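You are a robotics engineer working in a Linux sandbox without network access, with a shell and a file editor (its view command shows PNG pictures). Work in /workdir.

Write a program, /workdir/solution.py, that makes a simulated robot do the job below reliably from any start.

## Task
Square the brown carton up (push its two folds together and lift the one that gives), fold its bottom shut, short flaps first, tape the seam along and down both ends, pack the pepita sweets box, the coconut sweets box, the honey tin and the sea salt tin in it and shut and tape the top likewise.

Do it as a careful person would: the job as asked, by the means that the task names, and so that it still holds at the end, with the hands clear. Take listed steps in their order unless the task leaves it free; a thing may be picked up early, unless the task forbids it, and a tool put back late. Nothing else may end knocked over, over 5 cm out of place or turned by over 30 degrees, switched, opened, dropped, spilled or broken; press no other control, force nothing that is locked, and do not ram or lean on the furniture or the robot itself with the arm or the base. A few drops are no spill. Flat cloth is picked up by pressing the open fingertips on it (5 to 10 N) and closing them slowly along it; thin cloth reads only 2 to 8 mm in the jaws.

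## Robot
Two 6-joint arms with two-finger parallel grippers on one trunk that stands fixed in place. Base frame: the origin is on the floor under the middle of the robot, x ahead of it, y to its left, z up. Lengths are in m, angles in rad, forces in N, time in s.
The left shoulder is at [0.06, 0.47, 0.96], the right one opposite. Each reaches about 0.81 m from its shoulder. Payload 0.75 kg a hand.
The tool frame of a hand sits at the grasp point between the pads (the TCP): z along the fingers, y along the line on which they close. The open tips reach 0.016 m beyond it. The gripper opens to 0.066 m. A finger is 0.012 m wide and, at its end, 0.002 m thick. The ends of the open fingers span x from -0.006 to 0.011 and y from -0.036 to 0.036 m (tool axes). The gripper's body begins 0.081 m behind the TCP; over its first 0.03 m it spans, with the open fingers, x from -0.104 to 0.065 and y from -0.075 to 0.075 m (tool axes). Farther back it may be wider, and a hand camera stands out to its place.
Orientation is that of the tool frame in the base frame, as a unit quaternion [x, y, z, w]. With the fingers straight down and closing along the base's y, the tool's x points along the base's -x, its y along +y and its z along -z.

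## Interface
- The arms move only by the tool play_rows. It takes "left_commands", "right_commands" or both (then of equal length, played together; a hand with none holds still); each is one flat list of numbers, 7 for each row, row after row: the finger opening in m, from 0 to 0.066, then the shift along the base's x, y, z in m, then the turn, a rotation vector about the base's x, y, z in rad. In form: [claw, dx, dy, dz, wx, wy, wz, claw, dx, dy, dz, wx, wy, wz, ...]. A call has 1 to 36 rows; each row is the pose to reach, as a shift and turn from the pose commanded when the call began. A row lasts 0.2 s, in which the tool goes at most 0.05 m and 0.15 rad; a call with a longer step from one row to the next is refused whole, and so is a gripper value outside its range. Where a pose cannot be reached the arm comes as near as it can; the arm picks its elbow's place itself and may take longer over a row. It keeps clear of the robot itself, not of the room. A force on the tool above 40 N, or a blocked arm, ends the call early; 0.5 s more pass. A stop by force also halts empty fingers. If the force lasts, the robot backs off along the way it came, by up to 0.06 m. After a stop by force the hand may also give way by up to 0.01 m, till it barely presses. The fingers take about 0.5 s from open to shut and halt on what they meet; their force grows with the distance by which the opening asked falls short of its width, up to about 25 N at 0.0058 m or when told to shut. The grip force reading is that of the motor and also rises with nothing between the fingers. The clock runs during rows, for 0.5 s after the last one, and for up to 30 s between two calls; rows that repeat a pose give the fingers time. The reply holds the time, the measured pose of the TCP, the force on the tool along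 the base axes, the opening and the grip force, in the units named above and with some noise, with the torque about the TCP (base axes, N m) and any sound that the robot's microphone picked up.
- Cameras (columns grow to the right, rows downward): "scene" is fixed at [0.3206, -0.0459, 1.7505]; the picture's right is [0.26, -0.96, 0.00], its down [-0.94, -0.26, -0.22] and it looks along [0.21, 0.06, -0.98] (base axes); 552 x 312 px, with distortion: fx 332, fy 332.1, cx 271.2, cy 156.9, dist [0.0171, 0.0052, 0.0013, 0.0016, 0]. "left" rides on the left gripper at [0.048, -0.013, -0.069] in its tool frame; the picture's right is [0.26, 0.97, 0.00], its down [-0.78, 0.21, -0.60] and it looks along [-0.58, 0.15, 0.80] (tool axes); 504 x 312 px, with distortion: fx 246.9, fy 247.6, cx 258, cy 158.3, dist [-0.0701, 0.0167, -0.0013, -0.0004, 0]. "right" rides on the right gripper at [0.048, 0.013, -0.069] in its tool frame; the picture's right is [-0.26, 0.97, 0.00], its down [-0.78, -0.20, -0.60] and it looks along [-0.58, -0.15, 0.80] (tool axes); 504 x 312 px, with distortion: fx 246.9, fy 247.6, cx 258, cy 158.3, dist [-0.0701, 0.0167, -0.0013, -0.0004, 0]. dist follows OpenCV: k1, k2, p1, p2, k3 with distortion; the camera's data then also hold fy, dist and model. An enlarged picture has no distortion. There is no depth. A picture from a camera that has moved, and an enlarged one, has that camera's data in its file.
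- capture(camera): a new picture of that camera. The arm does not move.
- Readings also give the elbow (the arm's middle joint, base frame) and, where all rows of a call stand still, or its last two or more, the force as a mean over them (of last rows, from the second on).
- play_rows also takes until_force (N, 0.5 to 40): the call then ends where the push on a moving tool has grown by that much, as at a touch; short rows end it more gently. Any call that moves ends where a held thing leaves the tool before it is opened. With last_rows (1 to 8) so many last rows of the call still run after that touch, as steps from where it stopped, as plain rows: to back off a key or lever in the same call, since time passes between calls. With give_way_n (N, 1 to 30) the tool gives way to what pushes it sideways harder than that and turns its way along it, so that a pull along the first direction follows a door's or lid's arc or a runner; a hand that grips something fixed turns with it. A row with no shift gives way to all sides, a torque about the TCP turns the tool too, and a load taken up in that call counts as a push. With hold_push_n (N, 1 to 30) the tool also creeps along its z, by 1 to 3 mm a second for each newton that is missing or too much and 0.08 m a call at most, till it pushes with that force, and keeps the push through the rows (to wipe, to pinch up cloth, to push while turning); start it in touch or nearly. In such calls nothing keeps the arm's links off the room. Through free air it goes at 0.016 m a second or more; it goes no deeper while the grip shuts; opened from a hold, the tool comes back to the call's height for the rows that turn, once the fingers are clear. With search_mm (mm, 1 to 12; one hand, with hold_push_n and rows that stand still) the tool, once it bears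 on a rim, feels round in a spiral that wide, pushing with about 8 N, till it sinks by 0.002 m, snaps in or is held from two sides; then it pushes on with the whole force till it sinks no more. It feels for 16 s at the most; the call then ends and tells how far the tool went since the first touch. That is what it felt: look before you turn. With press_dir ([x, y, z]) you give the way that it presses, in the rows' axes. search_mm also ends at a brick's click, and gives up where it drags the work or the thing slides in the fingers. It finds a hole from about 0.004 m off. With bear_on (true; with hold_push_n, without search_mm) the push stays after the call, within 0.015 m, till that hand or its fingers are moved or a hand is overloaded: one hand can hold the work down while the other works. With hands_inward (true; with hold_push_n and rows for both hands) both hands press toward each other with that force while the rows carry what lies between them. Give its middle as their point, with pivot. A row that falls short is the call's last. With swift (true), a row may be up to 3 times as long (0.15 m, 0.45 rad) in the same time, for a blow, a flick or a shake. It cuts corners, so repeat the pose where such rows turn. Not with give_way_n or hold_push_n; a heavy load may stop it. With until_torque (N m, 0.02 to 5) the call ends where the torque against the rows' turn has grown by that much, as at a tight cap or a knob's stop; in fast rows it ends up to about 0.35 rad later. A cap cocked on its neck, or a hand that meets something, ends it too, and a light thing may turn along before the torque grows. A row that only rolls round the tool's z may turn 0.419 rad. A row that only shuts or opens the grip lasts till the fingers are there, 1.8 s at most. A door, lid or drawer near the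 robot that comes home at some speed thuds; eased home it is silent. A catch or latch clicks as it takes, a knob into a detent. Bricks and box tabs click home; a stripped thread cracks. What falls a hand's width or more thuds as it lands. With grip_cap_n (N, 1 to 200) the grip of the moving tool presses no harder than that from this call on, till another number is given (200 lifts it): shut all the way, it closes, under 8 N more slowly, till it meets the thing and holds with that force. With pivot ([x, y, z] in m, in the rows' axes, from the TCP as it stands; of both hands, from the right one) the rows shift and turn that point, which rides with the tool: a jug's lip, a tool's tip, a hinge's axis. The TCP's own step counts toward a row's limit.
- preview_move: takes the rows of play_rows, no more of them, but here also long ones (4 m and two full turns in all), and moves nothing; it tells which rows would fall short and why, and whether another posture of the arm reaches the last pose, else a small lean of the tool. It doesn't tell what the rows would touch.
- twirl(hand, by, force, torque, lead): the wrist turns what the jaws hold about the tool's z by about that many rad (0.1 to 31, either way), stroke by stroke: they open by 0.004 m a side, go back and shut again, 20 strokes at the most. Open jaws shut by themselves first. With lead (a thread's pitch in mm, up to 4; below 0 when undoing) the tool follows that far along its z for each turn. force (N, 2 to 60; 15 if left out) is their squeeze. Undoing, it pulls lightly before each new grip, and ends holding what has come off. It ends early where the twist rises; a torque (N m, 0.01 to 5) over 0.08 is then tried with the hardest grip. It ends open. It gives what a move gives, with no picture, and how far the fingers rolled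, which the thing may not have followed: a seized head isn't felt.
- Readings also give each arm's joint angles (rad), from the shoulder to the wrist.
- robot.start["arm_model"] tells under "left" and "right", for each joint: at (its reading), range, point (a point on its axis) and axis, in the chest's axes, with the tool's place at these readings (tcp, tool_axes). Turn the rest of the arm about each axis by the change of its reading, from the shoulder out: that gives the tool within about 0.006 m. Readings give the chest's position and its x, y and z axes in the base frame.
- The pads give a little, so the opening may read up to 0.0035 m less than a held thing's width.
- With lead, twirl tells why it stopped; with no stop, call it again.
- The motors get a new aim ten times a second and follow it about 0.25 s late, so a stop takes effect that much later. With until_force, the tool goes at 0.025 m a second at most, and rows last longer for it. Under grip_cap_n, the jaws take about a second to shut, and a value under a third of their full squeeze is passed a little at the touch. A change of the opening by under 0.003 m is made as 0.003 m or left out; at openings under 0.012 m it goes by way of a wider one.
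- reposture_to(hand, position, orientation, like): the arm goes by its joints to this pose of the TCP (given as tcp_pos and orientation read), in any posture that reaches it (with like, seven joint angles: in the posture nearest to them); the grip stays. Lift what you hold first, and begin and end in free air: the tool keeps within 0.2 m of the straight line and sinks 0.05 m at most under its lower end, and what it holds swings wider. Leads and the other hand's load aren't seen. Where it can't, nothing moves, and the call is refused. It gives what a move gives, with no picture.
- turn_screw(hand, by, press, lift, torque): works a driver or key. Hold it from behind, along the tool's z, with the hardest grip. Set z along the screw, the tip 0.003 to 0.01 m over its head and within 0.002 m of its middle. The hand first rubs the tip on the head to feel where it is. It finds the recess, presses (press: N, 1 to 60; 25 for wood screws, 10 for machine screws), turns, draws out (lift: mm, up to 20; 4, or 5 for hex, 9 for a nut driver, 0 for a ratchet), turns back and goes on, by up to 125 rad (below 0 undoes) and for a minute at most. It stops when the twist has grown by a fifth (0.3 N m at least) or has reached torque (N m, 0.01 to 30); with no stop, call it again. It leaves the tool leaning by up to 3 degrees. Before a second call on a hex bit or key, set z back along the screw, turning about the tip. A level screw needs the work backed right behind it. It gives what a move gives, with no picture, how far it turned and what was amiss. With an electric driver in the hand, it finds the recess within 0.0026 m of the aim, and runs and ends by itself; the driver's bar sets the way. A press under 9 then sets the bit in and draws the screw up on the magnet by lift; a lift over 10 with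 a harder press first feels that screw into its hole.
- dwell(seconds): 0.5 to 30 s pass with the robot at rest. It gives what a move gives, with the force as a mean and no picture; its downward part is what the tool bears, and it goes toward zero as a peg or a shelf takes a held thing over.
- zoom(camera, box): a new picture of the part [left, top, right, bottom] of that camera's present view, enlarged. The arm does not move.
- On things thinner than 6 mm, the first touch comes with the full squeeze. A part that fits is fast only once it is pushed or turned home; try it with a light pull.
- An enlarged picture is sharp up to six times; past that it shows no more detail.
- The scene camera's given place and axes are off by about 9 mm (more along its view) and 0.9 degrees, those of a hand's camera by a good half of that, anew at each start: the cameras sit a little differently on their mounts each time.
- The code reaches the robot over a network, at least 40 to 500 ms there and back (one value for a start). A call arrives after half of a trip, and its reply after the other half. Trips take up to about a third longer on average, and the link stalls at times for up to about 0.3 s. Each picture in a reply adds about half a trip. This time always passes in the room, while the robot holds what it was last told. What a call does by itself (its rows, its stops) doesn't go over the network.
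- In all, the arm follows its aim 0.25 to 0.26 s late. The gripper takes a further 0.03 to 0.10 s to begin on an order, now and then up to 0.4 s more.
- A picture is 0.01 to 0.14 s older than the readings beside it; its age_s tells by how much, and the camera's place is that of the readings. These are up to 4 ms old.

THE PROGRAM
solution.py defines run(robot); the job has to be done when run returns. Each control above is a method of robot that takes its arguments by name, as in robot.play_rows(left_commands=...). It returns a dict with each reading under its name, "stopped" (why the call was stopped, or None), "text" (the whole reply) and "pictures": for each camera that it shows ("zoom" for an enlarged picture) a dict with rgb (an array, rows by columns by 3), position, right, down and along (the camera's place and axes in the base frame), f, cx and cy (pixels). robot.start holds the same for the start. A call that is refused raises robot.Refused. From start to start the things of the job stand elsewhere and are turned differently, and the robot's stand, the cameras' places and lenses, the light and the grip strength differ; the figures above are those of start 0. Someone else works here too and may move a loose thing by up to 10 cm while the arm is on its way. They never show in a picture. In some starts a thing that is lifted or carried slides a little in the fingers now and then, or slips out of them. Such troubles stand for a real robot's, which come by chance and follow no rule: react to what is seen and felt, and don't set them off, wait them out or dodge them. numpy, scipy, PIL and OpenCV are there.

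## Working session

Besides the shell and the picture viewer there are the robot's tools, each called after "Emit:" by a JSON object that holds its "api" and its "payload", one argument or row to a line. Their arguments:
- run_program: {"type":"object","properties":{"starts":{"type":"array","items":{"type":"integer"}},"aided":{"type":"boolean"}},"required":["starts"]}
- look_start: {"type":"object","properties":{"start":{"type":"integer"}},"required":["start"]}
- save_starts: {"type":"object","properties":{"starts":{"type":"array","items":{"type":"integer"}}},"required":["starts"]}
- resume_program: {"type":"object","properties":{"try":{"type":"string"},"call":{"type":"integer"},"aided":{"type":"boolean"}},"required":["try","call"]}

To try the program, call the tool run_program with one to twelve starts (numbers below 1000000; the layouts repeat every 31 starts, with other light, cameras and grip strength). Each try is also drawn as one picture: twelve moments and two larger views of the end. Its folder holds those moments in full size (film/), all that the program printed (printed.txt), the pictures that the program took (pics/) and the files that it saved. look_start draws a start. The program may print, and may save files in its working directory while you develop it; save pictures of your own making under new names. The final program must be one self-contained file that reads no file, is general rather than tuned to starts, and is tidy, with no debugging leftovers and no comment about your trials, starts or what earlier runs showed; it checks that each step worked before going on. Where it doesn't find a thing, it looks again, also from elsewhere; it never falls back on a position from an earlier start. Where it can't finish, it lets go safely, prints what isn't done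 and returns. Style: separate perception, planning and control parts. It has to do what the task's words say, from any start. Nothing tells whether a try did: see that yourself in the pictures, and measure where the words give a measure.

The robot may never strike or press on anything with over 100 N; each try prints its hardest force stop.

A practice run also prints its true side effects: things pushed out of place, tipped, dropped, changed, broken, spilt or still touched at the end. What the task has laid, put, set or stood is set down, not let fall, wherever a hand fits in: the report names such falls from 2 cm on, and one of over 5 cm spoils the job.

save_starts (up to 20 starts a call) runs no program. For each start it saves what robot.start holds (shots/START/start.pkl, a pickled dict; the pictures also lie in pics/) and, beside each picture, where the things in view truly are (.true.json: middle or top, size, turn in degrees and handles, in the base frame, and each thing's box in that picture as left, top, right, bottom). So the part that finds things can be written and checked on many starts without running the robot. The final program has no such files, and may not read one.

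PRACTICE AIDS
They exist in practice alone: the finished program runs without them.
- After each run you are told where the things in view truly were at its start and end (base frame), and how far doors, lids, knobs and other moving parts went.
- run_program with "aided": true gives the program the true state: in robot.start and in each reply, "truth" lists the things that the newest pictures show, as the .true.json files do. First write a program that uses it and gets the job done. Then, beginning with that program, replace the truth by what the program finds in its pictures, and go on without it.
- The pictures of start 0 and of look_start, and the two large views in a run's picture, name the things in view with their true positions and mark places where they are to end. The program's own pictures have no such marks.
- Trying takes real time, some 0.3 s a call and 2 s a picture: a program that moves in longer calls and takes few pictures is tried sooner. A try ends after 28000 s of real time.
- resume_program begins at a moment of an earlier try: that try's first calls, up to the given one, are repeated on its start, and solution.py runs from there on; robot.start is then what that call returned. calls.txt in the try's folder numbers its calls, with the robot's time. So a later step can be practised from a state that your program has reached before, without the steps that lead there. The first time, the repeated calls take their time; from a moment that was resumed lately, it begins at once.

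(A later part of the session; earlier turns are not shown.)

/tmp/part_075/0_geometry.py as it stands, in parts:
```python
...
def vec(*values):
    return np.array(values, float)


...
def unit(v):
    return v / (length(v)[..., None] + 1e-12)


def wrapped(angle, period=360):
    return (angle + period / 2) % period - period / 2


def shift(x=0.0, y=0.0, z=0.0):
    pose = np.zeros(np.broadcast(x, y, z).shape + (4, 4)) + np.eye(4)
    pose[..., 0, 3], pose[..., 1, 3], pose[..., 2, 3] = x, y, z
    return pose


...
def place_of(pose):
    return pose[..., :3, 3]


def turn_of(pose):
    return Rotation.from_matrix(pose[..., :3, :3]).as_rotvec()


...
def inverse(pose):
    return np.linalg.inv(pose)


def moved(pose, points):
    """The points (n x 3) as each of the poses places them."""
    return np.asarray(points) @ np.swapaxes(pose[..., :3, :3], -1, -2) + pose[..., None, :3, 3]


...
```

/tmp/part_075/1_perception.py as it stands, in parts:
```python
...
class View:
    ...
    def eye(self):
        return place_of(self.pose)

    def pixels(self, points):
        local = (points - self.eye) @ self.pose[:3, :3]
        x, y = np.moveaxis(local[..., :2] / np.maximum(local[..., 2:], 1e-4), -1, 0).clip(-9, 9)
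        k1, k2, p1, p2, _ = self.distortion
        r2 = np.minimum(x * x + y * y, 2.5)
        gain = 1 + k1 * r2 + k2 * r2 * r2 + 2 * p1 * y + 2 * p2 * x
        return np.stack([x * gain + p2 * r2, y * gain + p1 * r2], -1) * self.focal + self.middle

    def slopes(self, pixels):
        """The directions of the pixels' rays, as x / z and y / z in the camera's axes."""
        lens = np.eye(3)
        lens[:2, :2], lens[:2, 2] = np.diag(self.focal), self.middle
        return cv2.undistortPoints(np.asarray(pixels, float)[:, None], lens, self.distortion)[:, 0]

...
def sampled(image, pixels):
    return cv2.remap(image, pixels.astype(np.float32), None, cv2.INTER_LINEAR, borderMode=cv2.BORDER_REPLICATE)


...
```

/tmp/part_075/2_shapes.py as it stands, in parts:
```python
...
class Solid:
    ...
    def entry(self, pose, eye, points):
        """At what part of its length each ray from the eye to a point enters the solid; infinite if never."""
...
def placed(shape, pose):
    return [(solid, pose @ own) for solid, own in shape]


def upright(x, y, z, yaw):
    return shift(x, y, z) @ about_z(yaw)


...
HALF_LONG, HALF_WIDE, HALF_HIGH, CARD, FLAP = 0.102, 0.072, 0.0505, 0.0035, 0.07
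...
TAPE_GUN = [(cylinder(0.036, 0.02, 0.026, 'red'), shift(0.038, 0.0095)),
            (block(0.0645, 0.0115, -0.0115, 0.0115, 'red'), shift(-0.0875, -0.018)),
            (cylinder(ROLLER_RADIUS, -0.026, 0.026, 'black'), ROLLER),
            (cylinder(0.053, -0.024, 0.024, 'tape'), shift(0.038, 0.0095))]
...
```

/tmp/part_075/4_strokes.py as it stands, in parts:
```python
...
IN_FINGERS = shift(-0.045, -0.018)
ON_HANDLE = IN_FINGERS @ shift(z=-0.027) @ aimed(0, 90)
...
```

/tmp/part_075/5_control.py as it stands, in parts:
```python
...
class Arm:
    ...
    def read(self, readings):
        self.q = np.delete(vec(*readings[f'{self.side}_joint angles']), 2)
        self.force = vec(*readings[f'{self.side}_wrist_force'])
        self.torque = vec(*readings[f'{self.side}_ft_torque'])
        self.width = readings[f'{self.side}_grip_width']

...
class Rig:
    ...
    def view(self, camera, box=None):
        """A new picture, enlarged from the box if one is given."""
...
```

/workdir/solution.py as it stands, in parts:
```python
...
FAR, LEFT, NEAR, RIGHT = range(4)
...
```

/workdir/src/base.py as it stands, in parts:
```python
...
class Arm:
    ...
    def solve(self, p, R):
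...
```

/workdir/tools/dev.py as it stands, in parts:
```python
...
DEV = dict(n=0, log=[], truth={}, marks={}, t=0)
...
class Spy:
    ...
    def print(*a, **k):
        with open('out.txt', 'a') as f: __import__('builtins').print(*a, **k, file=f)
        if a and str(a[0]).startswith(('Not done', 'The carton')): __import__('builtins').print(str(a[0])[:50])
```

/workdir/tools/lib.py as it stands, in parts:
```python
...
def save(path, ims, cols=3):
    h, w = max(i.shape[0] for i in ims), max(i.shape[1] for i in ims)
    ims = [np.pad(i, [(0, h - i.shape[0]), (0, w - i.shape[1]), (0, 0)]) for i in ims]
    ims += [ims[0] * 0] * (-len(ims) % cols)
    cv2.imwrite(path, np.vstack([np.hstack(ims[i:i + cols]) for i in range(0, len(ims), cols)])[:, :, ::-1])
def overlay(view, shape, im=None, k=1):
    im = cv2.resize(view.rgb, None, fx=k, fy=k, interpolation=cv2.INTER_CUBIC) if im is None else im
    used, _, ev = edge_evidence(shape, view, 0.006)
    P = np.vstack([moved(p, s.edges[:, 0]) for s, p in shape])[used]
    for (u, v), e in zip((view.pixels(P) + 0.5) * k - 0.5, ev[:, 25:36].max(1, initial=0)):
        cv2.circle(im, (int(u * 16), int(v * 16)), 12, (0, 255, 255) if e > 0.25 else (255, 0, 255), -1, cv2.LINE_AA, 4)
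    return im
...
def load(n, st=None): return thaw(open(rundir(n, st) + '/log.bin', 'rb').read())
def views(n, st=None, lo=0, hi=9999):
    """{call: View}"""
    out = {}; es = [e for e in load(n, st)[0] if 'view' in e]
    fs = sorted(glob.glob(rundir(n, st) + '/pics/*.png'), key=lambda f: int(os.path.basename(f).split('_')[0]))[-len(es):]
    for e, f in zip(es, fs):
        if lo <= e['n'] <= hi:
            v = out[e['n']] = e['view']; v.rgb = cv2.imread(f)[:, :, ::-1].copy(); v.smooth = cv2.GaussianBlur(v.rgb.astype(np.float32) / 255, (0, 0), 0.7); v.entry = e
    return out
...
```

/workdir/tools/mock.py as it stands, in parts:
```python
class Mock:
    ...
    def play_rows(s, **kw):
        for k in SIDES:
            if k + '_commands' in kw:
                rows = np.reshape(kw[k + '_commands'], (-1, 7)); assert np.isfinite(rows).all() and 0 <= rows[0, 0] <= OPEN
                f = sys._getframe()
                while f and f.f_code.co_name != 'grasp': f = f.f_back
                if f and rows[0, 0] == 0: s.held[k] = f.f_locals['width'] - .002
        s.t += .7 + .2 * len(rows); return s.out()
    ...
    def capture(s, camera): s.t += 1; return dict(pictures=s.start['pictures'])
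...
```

```bash
cd /workdir; tools/guntrace.py 75/18 293 309 | cut -c1-90; echo; tools/guntrace.py 75/18 1104 1122 | cut -c1-90; echo;  tools/guntrace.py 75/7 322 336 | cut -c1-90
```

```text
295 grasp roller [128 -670 -142] pitch -0 sw -0 tl -0 cart [0 0 0] 90 f[-1 1 3]
296 grasp roller [128 -670 -143] pitch 0 sw -0 tl -1 cart [0 0 0] 90 f[-4 2 6]
297 grasp roller [129 -669 -142] pitch -0 sw 0 tl 0 cart [0 0 0] 90 f[-1 -1 5]
298 tape_sea roller [126 -563 -144] pitch 1 sw 1 tl -2 cart [0 0 0] 90 f[1 -3 -2]
299 bear_gun roller [115 -573 -155] pitch 64 sw 3 tl -2 cart [0 0 0] 90 f[-2 1 -2]
300 bear_gun roller [ 37 -178 11] pitch 76 sw 15 tl -3 cart [0 0 0] 90 f[3 -2 -5]
301 bear_gun roller [ 17 -105 33] pitch 79 sw 15 tl -3 cart [0 0 0] 90 f[0 -1 -5]
302 fly roller [30 -4 29] pitch 81 sw 15 tl -2 cart [0 0 0] 90 f[-2 -1 -5]
304 fly roller [30 -4 30] pitch 81 sw 15 tl -3 cart [0 0 0] 90 f[-2 -1 -5]
305 feel_top roller [32 -1 19] pitch 80 sw 15 tl -2 cart [0 0 0] 90 f[2 0 0] rip
306 fly roller [27 -3 32] pitch 81 sw 15 tl -3 cart [0 0 0] 90 f[0 -1 -6]
307 fly roller [115 43 34] pitch 59 sw 15 tl -3 cart [0 0 0] 90 f[-2 -1 -5] snap
308 fly roller [117 43 -16] pitch 71 sw 15 tl -3 cart [0 0 0] 90 f[-3 0 -4]
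309 fly roller [115 41 -48] pitch 83 sw 15 tl -3 cart [0 0 0] 90 f[-3 0 -4]

1104 grasp roller [223 -659 -73] pitch -0 sw 0 tl -1 cart [0 0 0] 90 f[0 0 0]
1107 grasp roller [223 -659 -73] pitch -0 sw 0 tl -1 cart [0 0 0] 90 f[-1 1 3]
1108 grasp roller [223 -659 -73] pitch -0 sw 0 tl 0 cart [0 0 0] 90 f[0 0 3]
1109 tape_sea roller [187 -560 -75] pitch 1 sw 0 tl -2 cart [0 0 0] 90 f[1 -2 -4]
1110 bear_gun roller [180 -573 -86] pitch 63 sw 3 tl -1 cart [0 0 0] 90 f[-2 2 -2]
1111 bear_gun roller [ 52 -179 25] pitch 76 sw 15 tl -3 cart [0 0 0] 90 f[2 -1 -5]
1112 bear_gun roller [ 25 -108 37] pitch 78 sw 15 tl -3 cart [0 0 0] 90 f[2 0 -5]
1113 fly roller [33 -5 31] pitch 81 sw 15 tl -2 cart [0 0 0] 90 f[-2 -1 -4]
1115 fly roller [32 -4 33] pitch 82 sw 15 tl -3 cart [0 0 0] 90 f[-1 -2 -4]
1116 feel_top roller [35 -1 19] pitch 81 sw 15 tl -3 cart [0 0 0] 90 f[1 0 0]
1117 fly roller [33 -4 32] pitch 81 sw 15 tl -2 cart [0 0 0] 90 f[0 0 -6]
1118 fly roller [121 44 34] pitch 59 sw 15 tl -3 cart [0 0 0] 90 f[-2 -1 -4]
1119 fly roller [122 47 -16] pitch 71 sw 16 tl -3 cart [0 0 0] 90 f[-2 -1 -4]
1120 fly roller [118 45 -46] pitch 83 sw 15 tl -3 cart [0 0 0] 90 f[-3 -1 -3]
1121 fly roller [117 43 -50] pitch 83 sw 15 tl -3 cart [0 0 0] 90 f[4 -1 -6]

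323 grasp roller [147 -601 -143] pitch 0 sw -0 tl 0 cart [0 0 0] 90 f[-1 0 0] RB93
324 grasp roller [147 -602 -143] pitch 0 sw -0 tl 0 cart [0 1 0] 90 f[-3 2 5] RB93
325 grasp roller [147 -602 -142] pitch -0 sw -0 tl 0 cart [0 1 0] 90 f[-6 3 6] RB93
326 grasp roller [147 -603 -142] pitch -0 sw -0 tl 0 cart [0 1 0] 90 f[-4 3 4] RB93
327 tape_sea roller [ 83 -632 -142] pitch -0 sw 0 tl -0 cart [0 0 0] 90 f[1 -4 0] RB93
328 bear_gun roller [ 66 -647 -150] pitch 69 sw 0 tl -0 cart [0 0 0] 90 f[-2 2 -3] RB93
329 bear_gun roller [ 35 -271 1] pitch 75 sw 0 tl -0 cart [0 0 0] 90 f[3 0 -4] RB93
330 bear_gun roller [ 22 -149 35] pitch 76 sw -0 tl -0 cart [0 0 0] 90 f[-4 0 -4] RB93
331 fly roller [32 -45 30] pitch 79 sw 0 tl -1 cart [0 0 0] 90 f[-3 -1 -4] RB93
333 fly roller [31 -44 31] pitch 79 sw -0 tl -1 cart [0 0 0] 90 f[-2 -1 -5] RB93
334 feel_top roller [35 -45 15] pitch 79 sw 0 tl -0 cart [0 0 0] 90 f[0 0 -1] RB93
335 fly roller [35 -46 27] pitch 79 sw 0 tl -1 cart [0 0 0] 90 f[0 0 -5] RB93
336 fly roller [117 2 33] pitch 58 sw 0 tl -1 cart [0 0 0] 90 f[-3 -1 -4] RB93
```

```bash
cd /workdir
python3 - <<'E'
exec(open('tools/lib.py').read())
for r in (63,64,65,66,67,69,70,74):
    try:
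        log,marks=load(r)
    except Exception as ex: print(r,ex); continue
    print(r,[(e['n'],e['view'].camera if hasattr(e['view'],'camera') else '?') for e in log if 'view' in e][:30])
E
sed -n 1,110p part/1_perception.py
```

```text
63 [(334, 'left'), (337, 'left')]
64 [(307, 'scene'), (308, 'scene'), (314, 'scene'), (320, 'scene'), (326, 'scene')]
65 [(326, 'scene'), (327, 'scene'), (342, 'scene'), (343, 'scene')]
66 [(361, 'left'), (364, 'left')]
67 []
69 [(311, 'right'), (312, 'scene'), (315, 'right'), (316, 'scene'), (320, 'right'), (321, 'scene')]
70 [(311, 'right'), (312, 'scene'), (315, 'right'), (316, 'scene'), (322, 'right'), (323, 'scene'), (414, 'left'), (417, 'right'), (418, 'scene'), (426, 'scene'), (436, 'left'), (441, 'right'), (442, 'scene')]
74 [(334, 'scene'), (337, 'scene'), (342, 'scene'), (349, 'scene'), (352, 'scene'), (356, 'scene'), (360, 'scene'), (365, 'scene'), (368, 'scene'), (372, 'scene'), (376, 'scene'), (385, 'scene'), (387, 'scene'), (390, 'scene'), (392, 'scene'), (397, 'scene'), (403, 'scene'), (405, 'scene'), (408, 'scene'), (410, 'scene'), (413, 'scene'), (416, 'scene'), (421, 'left'), (422, 'scene')]
# ======================================================================================================
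# Perception: pictures
# ======================================================================================================

# Each colour's range of hue, of saturation and of brightness.
COLOURS = {
    'card': ((20, 44), (0.28, 0.75), (0.03, 1.1)),
    'tape': ((20, 40), (0.61, 1.1), (0.1, 1.1)),
    'yellow': ((36, 54), (0.6, 1.1), (0.2, 1.1)),
    'lime': ((58, 110), (0.28, 1.1), (0.1, 1.1)),
    'blue': ((190, 235), (0.25, 1.1), (0.1, 1.1)),
    'pink': ((-30, 16), (0.16, 1.1), (0.1, 1.1)),
    'red': ((-12, 15), (0.45, 1.1), (0.1, 1.1)),
    'black': ((-200, 200), (-1, 2), (-1, 0.24)),
    'table': ((62, 170), (0.05, 0.34), (0.14, 1.1)),
}


def within(value, low, high, softness):
    return np.clip(np.minimum(value - low, high - value) / softness + 0.5, 0, 1)


class View:
    """A picture with its camera's pose, and what stood in front of the things when it was taken."""

    def __init__(self, picture, camera, joints=None):
        self.camera, self.joints = camera, joints
        self.rgb = np.ascontiguousarray(picture['rgb'], np.uint8)
        self.size = vec(self.rgb.shape[1], self.rgb.shape[0])
        self.focal = vec(picture['f'], picture.get('fy') or picture['f'])
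        self.middle = vec(picture['cx'], picture['cy'])
        self.distortion = np.zeros(5) if picture.get('dist') is None else vec(*picture['dist'])
        self.told_pose = at(picture['position'])
        axes = np.column_stack([picture['right'], picture['down'], picture['along']])
        self.told_pose[:3, :3] = Rotation.from_matrix(axes).as_matrix()
        self.pose = self.told_pose
        self.balls = np.zeros((0, 3)), np.zeros(0)
        self.screens = []
        self.smooth = cv2.GaussianBlur(self.rgb.astype(np.float32) / 255, (0, 0), 0.7)
        self._colours = {}

    @property
    def eye(self):
        return place_of(self.pose)

    def pixels(self, points):
        local = (points - self.eye) @ self.pose[:3, :3]
        x, y = np.moveaxis(local[..., :2] / np.maximum(local[..., 2:], 1e-4), -1, 0).clip(-9, 9)
        k1, k2, p1, p2, _ = self.distortion
        r2 = np.minimum(x * x + y * y, 2.5)
        gain = 1 + k1 * r2 + k2 * r2 * r2 + 2 * p1 * y + 2 * p2 * x
        return np.stack([x * gain + p2 * r2, y * gain + p1 * r2], -1) * self.focal + self.middle

    def slopes(self, pixels):
        """The directions of the pixels' rays, as x / z and y / z in the camera's axes."""
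        lens = np.eye(3)
        lens[:2, :2], lens[:2, 2] = np.diag(self.focal), self.middle
        return cv2.undistortPoints(np.asarray(pixels, float)[:, None], lens, self.distortion)[:, 0]

    def sees(self, points):
        """Whether each point is in the picture and not behind the robot or a screen."""
        pixels = self.pixels(points)
        rays = points - self.eye
        seen = ((pixels > 2) & (pixels < self.size - 3)).all(-1) & (rays @ self.pose[:3, 2] > 0.02)
        centres, radii = self.balls[0] - self.eye, self.balls[1] * 1.15
        apart = length(centres) > radii + 0.012
        centres, radii = centres[apart], radii[apart]
        along = unit(rays) @ centres.T
        crossed = (length(centres) ** 2 - along ** 2 < radii ** 2) & (along > 0) & (along < length(rays)[:, None])
        for solid, pose in self.screens:
            seen &= ~(solid.entry(pose, self.eye, points) < 1)
        return seen & ~crossed.any(1)

    def colour(self, name):
        """How well each pixel has the colour, from 0 to 1. Overexposed ones are judged leniently."""
        if name not in self._colours:
            hue, saturation, brightness = cv2.split(cv2.cvtColor(self.smooth, cv2.COLOR_RGB2HSV))
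            hues, saturations, brightnesses = COLOURS[name]
            glare = within(brightness, 0.985, 2, 0.02)
            leeway = np.ptp(hues) / 2 + (0 if name == 'table' else 20) * glare
            self._colours[name] = (within(wrapped(hue - np.mean(hues)), -leeway, leeway, 5)
                                   * within(saturation * (1 + 0.6 * glare), saturations[0], 9, 0.07)
                                   * within(saturation, -9, saturations[1], 0.07)
                                   * within(brightness, *brightnesses, 0.06)).astype(np.float32)
        return self._colours[name]


def sampled(image, pixels):
    return cv2.remap(image, pixels.astype(np.float32), None, cv2.INTER_LINEAR, borderMode=cv2.BORDER_REPLICATE)


# ======================================================================================================
# Perception: where the arms and the cameras truly are
# ======================================================================================================

class Calibration:
    """The errors of both arms and of all three cameras, found from pictures of the same marks."""

    ARM = [0.015] * 3 + [0.05] * 3 + [0.002] * 3 + [0.007] * 3
    HAND_CAMERA = [0.004, 0.004, 0.007] + [0.006] * 3
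    SPREAD = np.array((ARM + HAND_CAMERA) * 2 + [0.012] * 3 + [0.015] * 3)
    FIRST = {'left': 0, 'right': 18, 'scene': 24}

    def __init__(self, errors=np.zeros(42)):
        self.errors = errors

    def arm(self, side):
        return Kinematics(side, self.errors[self.FIRST[side]:][:12])

    def camera_poses(self, views):
```

```bash
cd /workdir; python3 - <<'E'
exec(open('tools/lib.py').read())
ims=[]
V=views(70)
for n in (315,322):
    v=V[n]; hand=v.entry['arms']['right'][1]; v.balls=(np.zeros((0,3)),np.zeros(0)); v.screens=[]
    im=v.rgb.copy()
    for s,p in placed(TAPE_GUN,hand@inverse(ON_HANDLE)):
        for u,w in v.pixels(moved(p,s.edges[:,0])): cv2.circle(im,(int(u),int(w)),1,(0,255,255),-1)
    ims.append(im)
for r in (63,66):
    for n,v in views(r).items(): ims.append(v.rgb)
V=views(75,3,314,356)
for n,v in list(V.items())[:3]:
    hand=v.entry['arms']['right'][1]
    ims.append(overlay(v,placed(TAPE_GUN,hand@inverse(ON_HANDLE))))
save('/tmp/a.png',ims,3)
E
grep -l "right" runs/06[1-7]*/calls.txt | head; ls runs/061*/pics runs/062*/pics | head -40
```

```text
runs/061_start5/pics:
237_zoom.json
237_zoom.png
240_right.json
240_right.png
241_zoom.json
241_zoom.png
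256_left.json
256_left.png
260_right.json
260_right.png
261_zoom.json
261_zoom.png
271_right.json
271_right.png
272_zoom.json
272_zoom.png
322_right.json
322_right.png
323_zoom.json
323_zoom.png
326_right.json
326_right.png
327_zoom.json
327_zoom.png
333_right.json
333_right.png
334_zoom.json
334_zoom.png
345_right.json
345_right.png
350_right.json
350_right.png
360_right.json
360_right.png
364_right.json
364_right.png
366_right.json
366_right.png
380_left.jsonls: cannot access 'runs/062*/pics': No such file or directory
```

View /tmp/a.png

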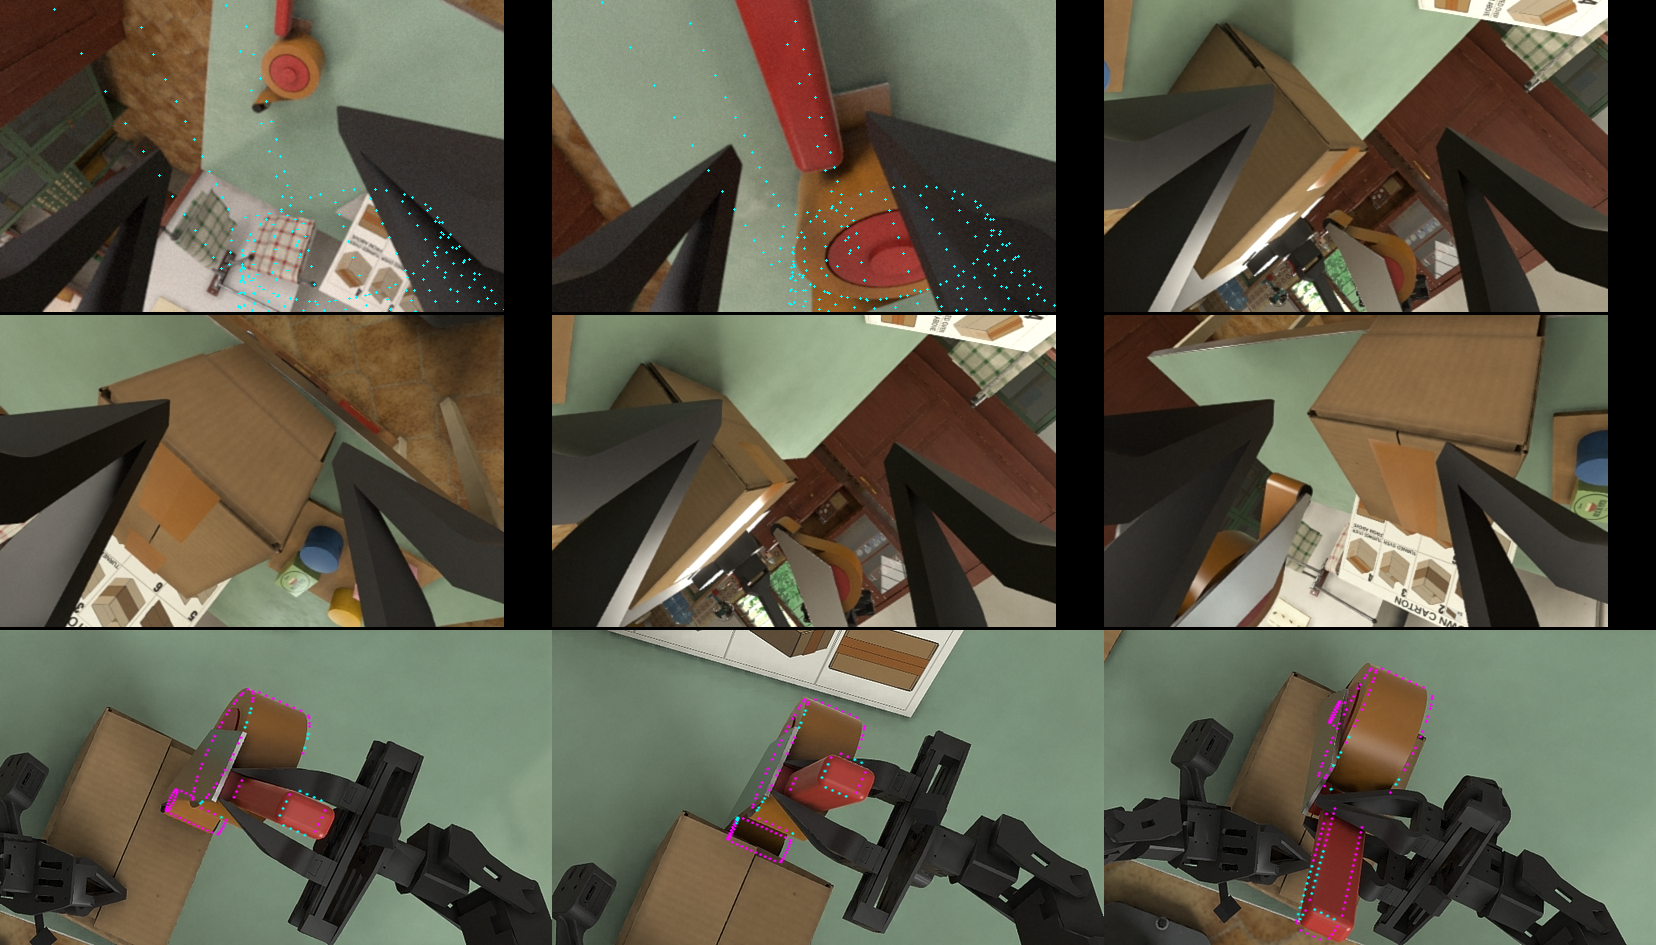

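```bash
cd /workdir; python3 - <<'E'
exec(open('tools/lib.py').read())
ims=[cv2.imread('runs/061_start5/pics/%d_right.png'%n)[:,:,::-1] for n in (333,345,350,360,364,366)]
save('/tmp/a.png',ims,3)
E
```

```text
(no output)
```

View /tmp/a.png

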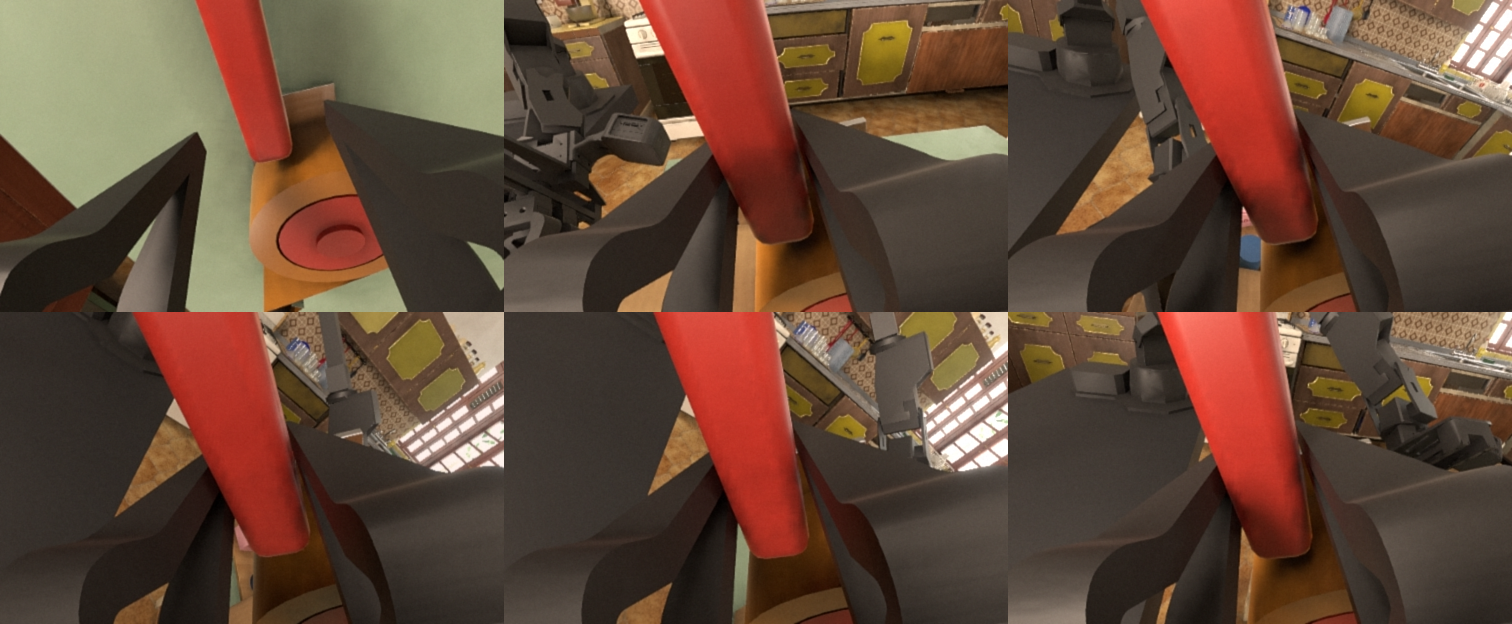

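```bash
cd /workdir
python3 - <<'E'
exec(open('tools/lib.py').read())
V=views(75,3,340,470)
print([(n,v.camera) for n,v in V.items()])
ns=list(V)
save('/tmp/a.png',[V[n].rgb for n in (ns[:4]+ns[5:10])],3)
E
tools/trace.py 75/3 336 368 | grep " L " | cut -c1-110; for s in 3 7 12 18; do ls -l --time-style=full-iso runs/075_start$s/{calls.txt,solution.py} | awk '{print $7}' | cut -c1-8 | tr '\n' ' '; ls runs/075_start$s/pics/*.png | wc -l; tail -1 runs/075_start$s/out.txt; done
```

```text
[(344, 'scene'), (354, 'scene'), (374, 'scene'), (385, 'scene'), (400, 'scene'), (415, 'scene'), (431, 'scene')]
337 [0 0 0 0] KB90 FB89 LB90 LW87 RB92 L f[0 1 16] e[0 -1 1] R f[-3 -1 -4] e[-2 1 -2]
363 [-4 7 2 0] KB90 FB90 LB90 LW87 RB92 L f[ 0 2 -11] e[-2 6 -35] R f[2 -3 5] e[4 -4 6]
364 [33 45 8 -16] KB90 FB90 LB90 LW87 RB92 L f[-2 2 -3] e[-5 1 -6] R f[2 0 2] e[2 -3 4]
365 [34 44 8 -17] KB90 FB90 LB90 LW87 RB92 L f[-4 2 -4] e[-3 1 -6]
366 [36 43 9 -16] KB90 FB90 LB90 LW87 RB92 L f[-3 2 -4] e[-2 0 -4]
368 [42 40 6 -16] KB90 FB90 LB90 LW87 RB92 L f[-2 0 -1] e[2 -2 10]
00:00:00 07:08:16 124
calls 601 t 810.9
00:00:00 07:08:28 204
calls 979 t 1447.4
00:00:00 07:08:29 201
calls 969 t 1442.5
00:00:00 07:08:29 257
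calls 1361 t 1995.7
```

View /tmp/a.png

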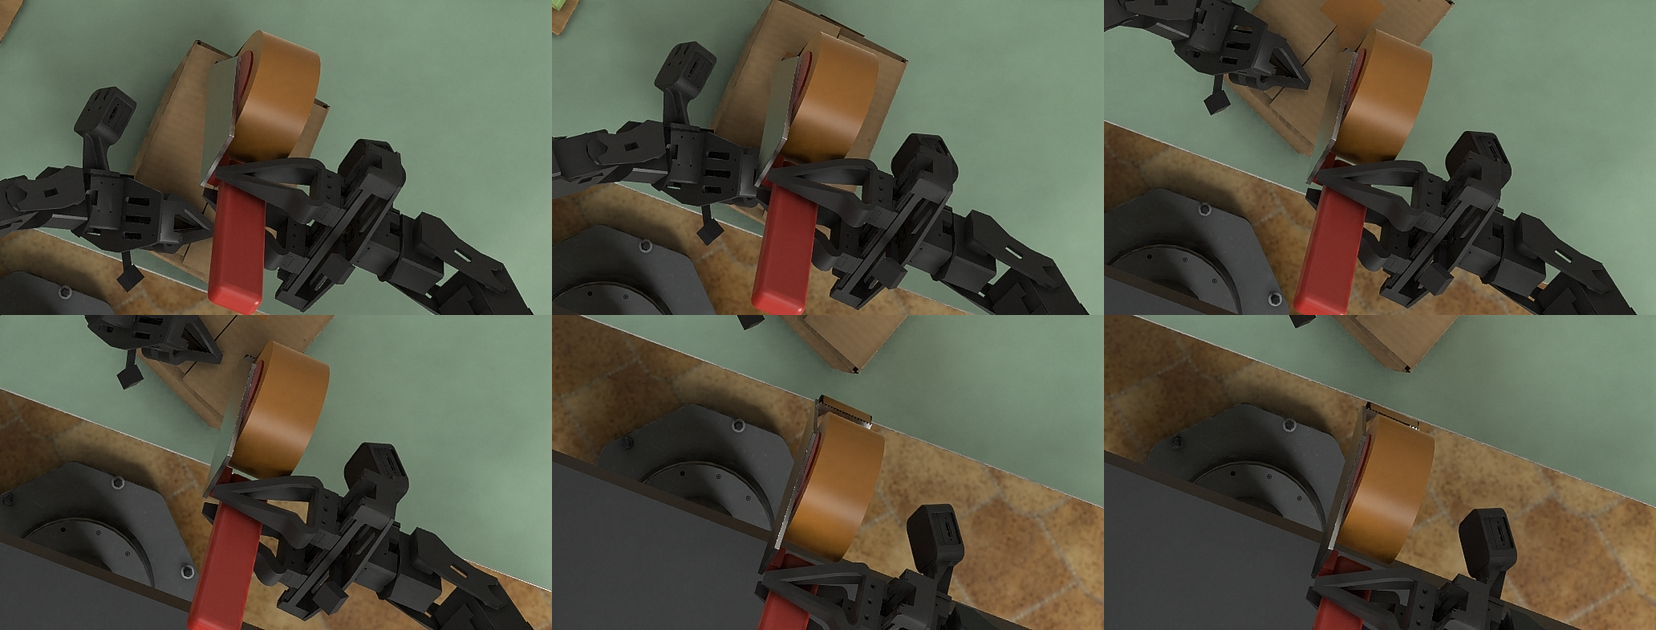

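```bash
cd /workdir; python3 - <<'E'
exec(open('tools/lib.py').read())
V=views(75,3,470,530)
print([(n,v.camera) for n,v in V.items()])
ns=list(V)
save('/tmp/a.png',[V[n].rgb for n in ns[:9]],3)
E
```

```text
[(475, 'left'), (478, 'right'), (479, 'scene'), (482, 'left'), (485, 'right'), (486, 'scene'), (489, 'left'), (492, 'right'), (493, 'scene'), (500, 'left'), (503, 'right'), (504, 'scene'), (507, 'left'), (510, 'right'), (511, 'scene'), (514, 'left'), (517, 'right'), (518, 'scene'), (525, 'left'), (528, 'right'), (529, 'scene')]
```

View /tmp/a.png

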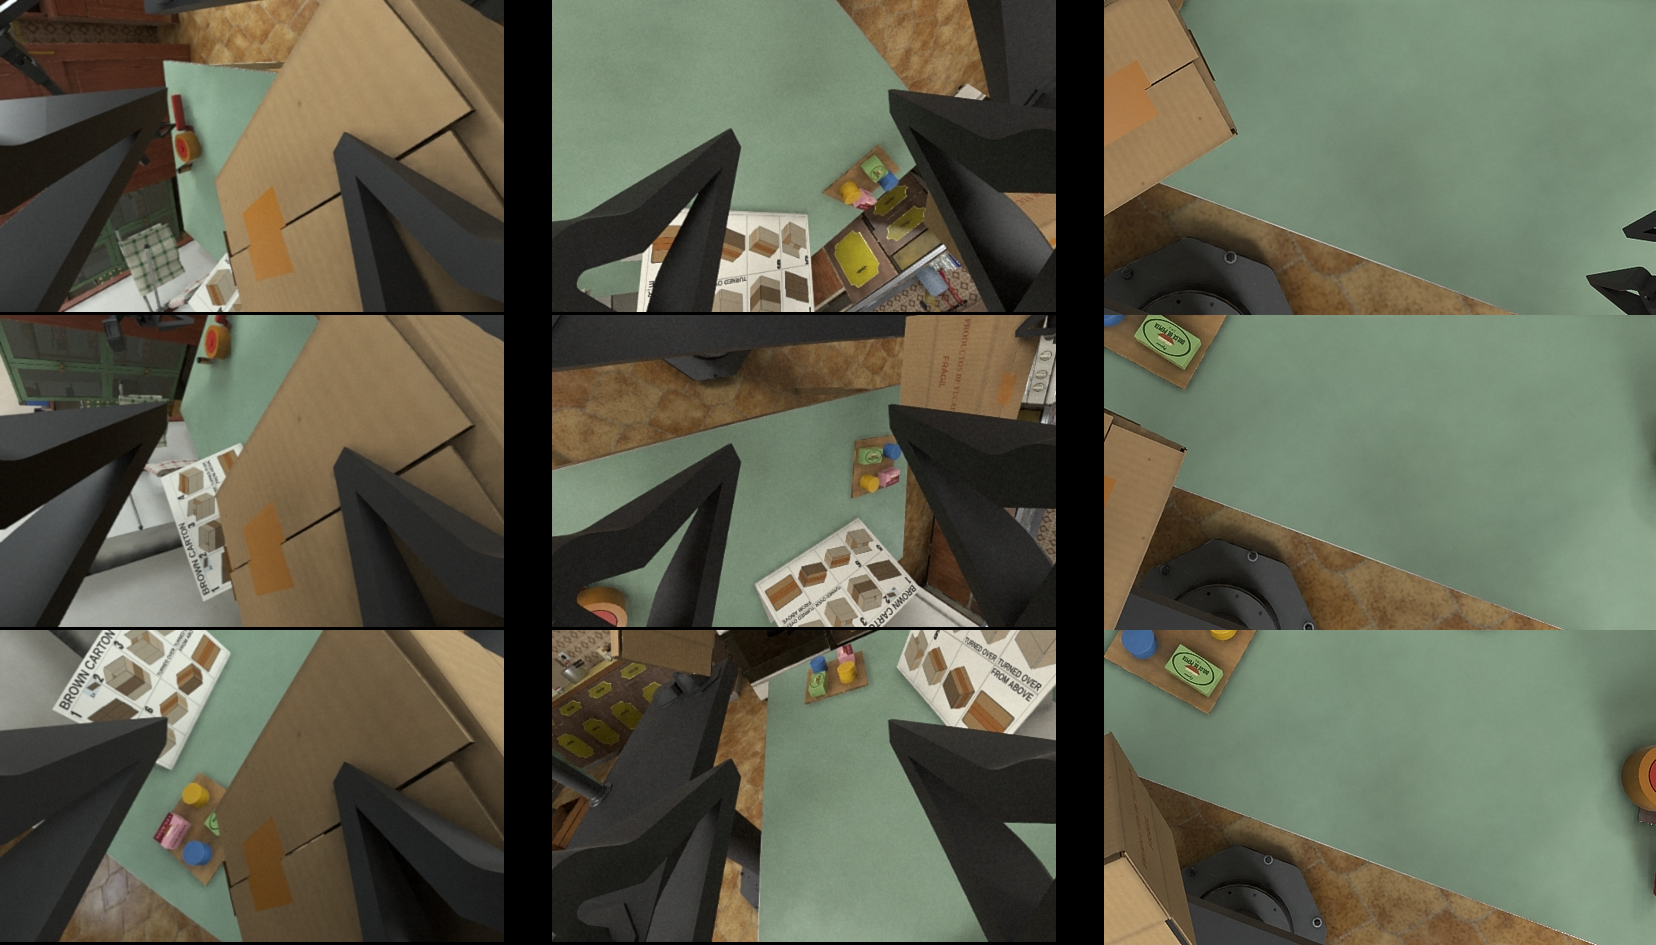

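```bash
cd /workdir
cat > /tmp/h.py <<'E'
exec(open('/workdir/tools/lib.py').read())
HANDLE_HALF, HANDLE_ROUND, HANDLE_FRONT = 0.0125, 0.004, shift(-0.023, -0.018)
def held_gun(view, expected):
    """The tape gun's pose, as the outline of its handle tells it to the camera of the hand that holds it."""
    rows = np.arange(4, 0.36 * view.size[1]).astype(int)
    red, green, _ = np.log(view.smooth + 0.04).transpose(2, 0, 1)
    spine = view.pixels(moved(expected @ HANDLE_FRONT, np.outer(np.linspace(-0.1, 0.02, 200), X) + HANDLE_HALF * Z))
    middles = np.interp(rows, spine[:, 1], spine[:, 0]).astype(int)
    redness = (red - green) / np.median((red - green)[rows, middles])
    normals, reaches = [], []
    for way in (-1, 1):
        runs = [(redness[row, middle::way] < 0.6).argmax() - 0.5 for row, middle in zip(rows, middles)]
        dx, dy, x, y = cv2.fitLine(view.slopes(np.c_[middles + way * np.array(runs), rows]) * 500, cv2.DIST_WELSCH, 0, 0.01, 1e-4)[:, 0]
        normal = view.pose[:3, :3] @ unit(np.cross((x, y, 500), (dx, dy, 0)))
        normals.append(normal * np.sign(normal @ view.pose[:3, 0]) * way)
    along = unit(np.cross(*normals))
    along *= np.sign(along @ expected[:3, 0])
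    pose = np.eye(4); pose[:3, :3] = Rotation.from_rotvec(np.cross(expected[:3, 0], along)).as_matrix() @ expected[:3, :3]
    reaches = np.abs(normals @ pose[:3, 1:3]).sum(1) * (HANDLE_HALF - HANDLE_ROUND) + HANDLE_ROUND
    below = spine[spine[:, 1] > 0.6 * view.size[1]]
    profile = sampled(redness, below[None])[0]
    end = below[(profile < 0.5 * profile[:5].mean()).argmax()]
    ray = view.pose[:3, :3] @ np.r_[view.slopes([end])[0], 1]
    front = unit(np.cross(ray, pose[:3, 1]))
    pose[:3, 3] = view.eye + np.linalg.solve([*normals, front], [*-reaches, -HANDLE_HALF * front @ pose[:3, 2]])
    print(np.round(profile[::3], 1), end)
    return pose @ inverse(HANDLE_FRONT)
for n, v in views(*map(int, sys.argv[1].split('/')), int(sys.argv[2]), int(sys.argv[3])).items():
    if v.camera != 'right' or abs(v.entry.get('right_grip_width', .023) - .023) > .004: continue
    hand = v.entry['arms']['right'][1]; G0 = hand @ inverse(ON_HANDLE); G = held_gun(v, G0)
    g = [t for t in v.entry['truth'] if t['name'] == 'red tape gun'][0]
    D = inverse(G0) @ G
    d = unit(inverse(G0)[:3, :3] @ (vec(*g['centre']) - g['handles'][0]))
    print(n, 'rot', np.degrees(turn_of(D)).round(1), 'true sw %.1f tl %.1f' % (-np.degrees(d[2]), np.degrees(np.arctan2(d[1], d[0])) - 10.9), 'grip', (place_of(D @ IN_FINGERS - IN_FINGERS) * 1e3).round(1), 'centre err', (G0[:3,:3].T @ (place_of(G) - g['centre']) * 1e3).round(1))
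E
python3 /tmp/h.py 61/5 340 370
```

```text
[-0.1 -0.1 -0.1 -0.1  0.3  1.1  1.2  1.1  1.1  1.1  1.1  1.2  1.2  1.2  1.1  1.   0.9  1.4  1.3  1.4  1.5  1.6  1.6  1.7  1.6  1.6  1.6  1.6  1.6] [252.4936 187.6779]Traceback (most recent call last):
  File "/tmp/h.py", line 31, in <module>
    g = [t for t in v.entry['truth'] if t['name'] == 'red tape gun'][0]
        ~~~~~~~~~~~~~~~~~~~~~~~~~~~~~~~~~~~~~~~~~~~~~~~~~~~~~~~~~~~~^^^
IndexError: list index out of range
```

```bash
cd /workdir; cat tools/mk tools/from; cat > exp/f1.py <<'E'
def main(job):
    r = DEV['robot']
    def show(tag, rep):
        T = {t['name']: t for t in rep.get('truth', [])}
        c = T.get('brown carton', {})
        print(DEV['n'], tag, rep['left_tcp_pos'], rep['left_wrist_force'], c.get('centre'), c.get('yaw'), rep['stopped'], rep.get('heard', ''))
    r.capture(camera='right'); r.capture(camera='left'); r.capture(camera='scene')
    def left(d, n=4, w=0):
        rows = [[w, *(vec(*d) * (i + 1) / n), 0, 0, 0] for i in range(n)]
        rep = r.play_rows(left_commands=np.ravel(rows).tolist()); show(str(d), rep); return rep
    left((0, 0, 0)); left((0, 0, .008)); left((0, 0, .008)); rep = left((0, 0, .008))
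    print(rep['text'][-500:])
    for _ in range(6): left((-.003, .01, 0))
    left((0, 0, .02))
E
tools/mk exp/f1.py 75/3:362
```

```text
#!/usr/bin/env python3
"""mk final | mk [exp.py] [run[/start]:call]  -> solution.py"""
import sys, base64, py_compile
exec(open('/workdir/tools/lib.py').read()); os.chdir('/workdir')
src = ''.join(open(f).read() for f in sorted(glob.glob('part/*.py')))
if 'final' not in sys.argv:
    res = []
    for a in sys.argv[1:]:
        if ':' in a:
            r, n = a.split(':'); r = tuple(map(int, r.split('/')))
            log, marks = load(*r); res.append((int(n), base64.b64encode(marks[int(n)]), max(e.get('t', 0) for e in log if e['n'] <= int(n))))
    src += 'RESUME = %r\nJOB_LINE, DEV_LINE = %d, %d\n' % (res, src[:src.index('class Job')].count('\n'), src.count('\n'))
    src += ''.join(open(f).read() for f in ['tools/dev.py'] + [a for a in sys.argv[1:] if a.endswith('.py')])
open('solution.py', 'w').write(src); py_compile.compile('solution.py', doraise=True)
#!/bin/bash
# from STEP run/start:call...  (0 find 1 room 2 square 3 stand 4 bottom 5 turn 6 move 7-10 pack 11 top)
n=$1; shift; sed "s/FIRST/$n/" /workdir/exp/s7.py > /tmp/from.py; /workdir/tools/mk /tmp/from.py "$@"
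Traceback (most recent call last):
  File "/workdir/tools/mk", line 11, in <module>
    log, marks = load(*r); res.append((int(n), base64.b64encode(marks[int(n)]), max(e.get('t', 0) for e in log if e['n'] <= int(n))))
                                                                ~~~~~^^^^^^^^
KeyError: 362
```

```bash
cd /workdir; sed -i 's/marks\[int(n)\]/marks[max(m for m in marks if m <= int(n))]/' tools/mk; tools/mk exp/f1.py 75/3:362
```

```text
(no output)
```

Emit:
{"api": "resume_program", "payload": {
  "try": "075_start3",
  "call": 362,
  "aided": true
}}

```text
start 3: the program ran to its end; ended at 514 s after 14 calls; force stops 0; side effects: pc carton back bottom is still touched; pc gun is still touched; picture: runs/076_start3/film.png
truly, at the start (base frame, m): brown carton middle [0.478, -0.071, 0.732], turned -83.0 degrees; pepita sweets box middle [0.519, 0.236, 0.753], turned 77.0 degrees; brown carton inside top [0.434, -0.077, 0.803], turned -83.0 degrees; coconut sweets box middle [0.63, 0.325, 0.758], turned 85.0 degrees; honey tin middle [0.614, 0.221, 0.759], turned 81.0 degrees; sea salt tin middle [0.535, 0.339, 0.759], turned 81.0 degrees; brown carton front bottom flap middle [0.392, -0.082, 0.732], turned to 0.0 degrees (shut 90.0, open 0.0); brown carton back bottom flap middle [0.409, -0.221, 0.741], turned to 0.0 degrees (shut 90.0, open 0.0); brown carton left bottom flap middle [0.392, -0.052, 0.738], turned to 0.0 degrees (shut 90.0, open 0.0); brown carton back wall middle [0.495, -0.21, 0.741], turned to 178.0 degrees (shut 90.0, open 0.0); brown carton left wall middle [0.474, -0.041, 0.738], turned to 2.0 degrees (shut 90.0, open 0.0); brown carton left top flap middle [0.556, -0.031, 0.738], turned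 to 0.0 degrees (shut 90.0, open 0.0); brown carton front top flap middle [0.564, -0.061, 0.732], turned to 0.0 degrees (shut 90.0, open 0.0); brown carton back top flap middle [0.581, -0.2, 0.741], turned to 0.0 degrees (shut 90.0, open 0.0); parts board middle [0.574, 0.278, 0.734], turned 81.0 degrees; red tape gun middle [0.572, -0.459, 0.759], turned 6.0 degrees
truly, at the end (base frame, m): pepita sweets box middle [0.519, 0.236, 0.753], turned 77.0 degrees; brown carton inside top [0.418, -0.026, 0.896], turned 175.0 degrees; coconut sweets box middle [0.63, 0.325, 0.758], turned 85.0 degrees; honey tin middle [0.614, 0.221, 0.759], turned 81.0 degrees; sea salt tin middle [0.535, 0.339, 0.759], turned 81.0 degrees; brown carton right bottom flap middle [0.349, -0.021, 0.897], turned to 91.9 degrees (shut 90.0, open 0.0); brown carton back bottom flap middle [0.408, -0.061, 0.902], turned to 90.3 degrees (shut 90.0, open 0.0); red tape gun middle [0.381, -0.079, 1.051], turned -2.0 degrees; brown carton right wall middle [0.313, -0.016, 0.851], turned to 87.2 degrees (shut 90.0, open 0.0); brown carton front bottom flap middle [0.421, 0.01, 0.902], turned to 90.0 degrees (shut 90.0, open 0.0); brown carton left bottom flap middle [0.481, -0.031, 0.898], turned to 90.0 degrees (shut 90.0, open 0.0); brown carton right top flap middle [0.313, -0.015, 0.769], turned to 0.0 degrees (shut 90.0, open 0.0); brown carton left wall middle [0.516, -0.036, 0.851], turned to 87.2 degrees (shut 90.0, open 0.0); parts board middle [0.574, 0.278, 0.734], turned 81.0 degrees
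truly, parts that move: brown carton front bottom flap turns from 90 (shut) to 0 (open) degrees: 0 at the start, -2.3 to 90.5 on the way, 90 at the end; brown carton back bottom flap turns from 90 (shut) to 0 (open) degrees: 0 at the start, -0.3 to 90.4 on the way, 90.3 at the end; brown carton left bottom flap turns from 90 (shut) to 0 (open) degrees: 0 at the start, -0.2 to 97.5 on the way, 90 at the end; brown carton back wall turns from 90 (shut) to 0 (open) degrees: 178 at the start, 45 to 178 on the way, 92.8 at the end; brown carton left wall turns from 90 (shut) to 0 (open) degrees: 2 at the start, 2 to 135 on the way, 87.2 at the end; brown carton left top flap turns from 90 (shut) to 0 (open) degrees: 0 at the start, 0 to 0 on the way, -0 at the end; brown carton front top flap turns from 90 (shut) to 0 (open) degrees: 0 at the start, -0.2 to 8.7 on the way, 3.2 at the end; brown carton back top flap turns from 90 (shut) to 0 (open) degrees: 0 at the start, -1.5 to 2.6 on the way, 1.4 at the end
```

```bash
cd /workdir; cat runs/076*/out.txt
```

```text
366 (0, 0, 0) [0.3695, -0.0929, 0.9078] [0.7, 0.5, 14.9] [0.451, -0.018, 0.851] 176.0 None 
367 (0, 0, 0.008) [0.37, -0.0911, 0.908] [2.3, -1.9, 10.6] [0.451, -0.016, 0.851] 176.0 None 
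368 (0, 0, 0.008) [0.3705, -0.0878, 0.9084] [2.5, -0.9, 9.4] [0.451, -0.013, 0.851] 176.0 None 
369 (0, 0, 0.008) [0.3708, -0.0864, 0.9088] [3.8, -3.6, 6.1] [0.451, -0.011, 0.851] 176.0 None 
[0.1861, 0.289, 1.1719]
right_tcp_pos: [0.3367, -0.0678, 1.064]
right_orientation: [0.316, 0.634, 0.654, -0.267]
right_wrist_force: [2.7, 0.0, 3.3]
right_ft_torque: [0.02, -0.69, 0.05]
right_grip_width: 0.0219
right_grip_force: 33.4
right_joint angles: [0.66, 0.122, 0.0, 2.117, 2.082, 1.014, 0.033]
right_elbow: [0.136, -0.4111, 1.2512]
left joints allow a turn about the tool's z of: [2.967, -3.142]
chest position: [0.0, 0.0, 0.9599]
chest axes: [[1.0, 0.0, 0.0], [0.0, 1.0, 0.0], [0.0, 0.0, 1.0]]
370 (-0.003, 0.01, 0) [0.3663, -0.0787, 0.9084] [5.7, -6.6, 5.2] [0.447, -0.004, 0.851] 176.0 None 
371 (-0.003, 0.01, 0) [0.3622, -0.0696, 0.9082] [5.4, -6.3, 4.7] [0.443, 0.005, 0.851] 175.0 None 
372 (-0.003, 0.01, 0) [0.3578, -0.0606, 0.908] [4.8, -5.9, 5.7] [0.439, 0.013, 0.851] 175.0 None 
373 (-0.003, 0.01, 0) [0.3537, -0.0516, 0.9079] [5.4, -7.7, 5.3] [0.435, 0.023, 0.851] 175.0 None 
374 (-0.003, 0.01, 0) [0.349, -0.042, 0.9078] [4.0, -6.6, 4.4] [0.431, 0.032, 0.851] 175.0 None 
375 (-0.003, 0.01, 0) [0.3451, -0.0331, 0.9075] [3.7, -6.7, 5.7] [0.427, 0.041, 0.851] 175.0 None 
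376 (0, 0, 0.02) [0.3432, -0.028, 0.9084] [3.1, -5.1, -1.5] [0.425, 0.045, 0.851] 175.0 None 
calls 376 t 513.9
```

```bash
cd /workdir
python3 - <<'E'
exec(open('tools/lib.py').read())
for s,lo,hi in ((3,284,362),(7,304,356),(12,293,345)):
    log=load(75,s)[0]; T={}; last=None; out=[]
    for e in log:
        now={t['name']:t for t in e.get('truth',[])}
        if lo<=e['n']<=hi and 'brown carton' in now and 'left_wrist_force' in e:
            c=now['brown carton']; C=upright(*c['centre'],c['yaw']); C=upright(*place_of(C@shift(y=.072)),wrapped(c['yaw'],180))
            p=(place_of(inverse(C)@e['arms']['left'][1])-HALF_HIGH*Z)*1e3
            if last is None or abs(p-last)[2]>.4 or abs(p-last).max()>1.5: out.append('%d:%d,%d,%.1f/%d'%(e['n'],*p,e['left_wrist_force'][2])); last=p
    print(s,*out)
fs=sorted(glob.glob('runs/076*/pics/*.png'))
save('/tmp/a.png',[cv2.imread(f)[:,:,::-1] for f in fs],3)
E
```

```text
3 284:-47,14,1.6/6 286:-48,14,23.0/-2 287:-67,-20,17.5/0 288:-65,-19,19.7/-1 289:-65,-19,2.8/3 290:-65,-20,2.3/12 292:-65,-20,0.7/11 302:-65,-20,1.6/10 317:-64,-19,2.2/14 320:-65,-19,0.8/15 332:-65,-20,1.6/15 333:-65,-20,0.8/16 352:-66,-20,-0.1/14 353:-66,-18,0.5/15
7 304:-59,-12,14.9/0 305:-60,-12,3.0/4 306:-59,-11,2.1/12 307:-59,-11,1.7/12 342:-59,-12,2.3/15
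12 293:-60,-10,16.7/0 294:-59,-12,2.9/5 295:-59,-11,1.7/11 296:-59,-12,3.2/11 301:-60,-11,2.3/11 313:-60,-12,3.8/11 316:-60,-12,3.3/12 320:-60,-12,2.1/15 325:-60,-13,3.0/15 332:-60,-11,2.6/14
```

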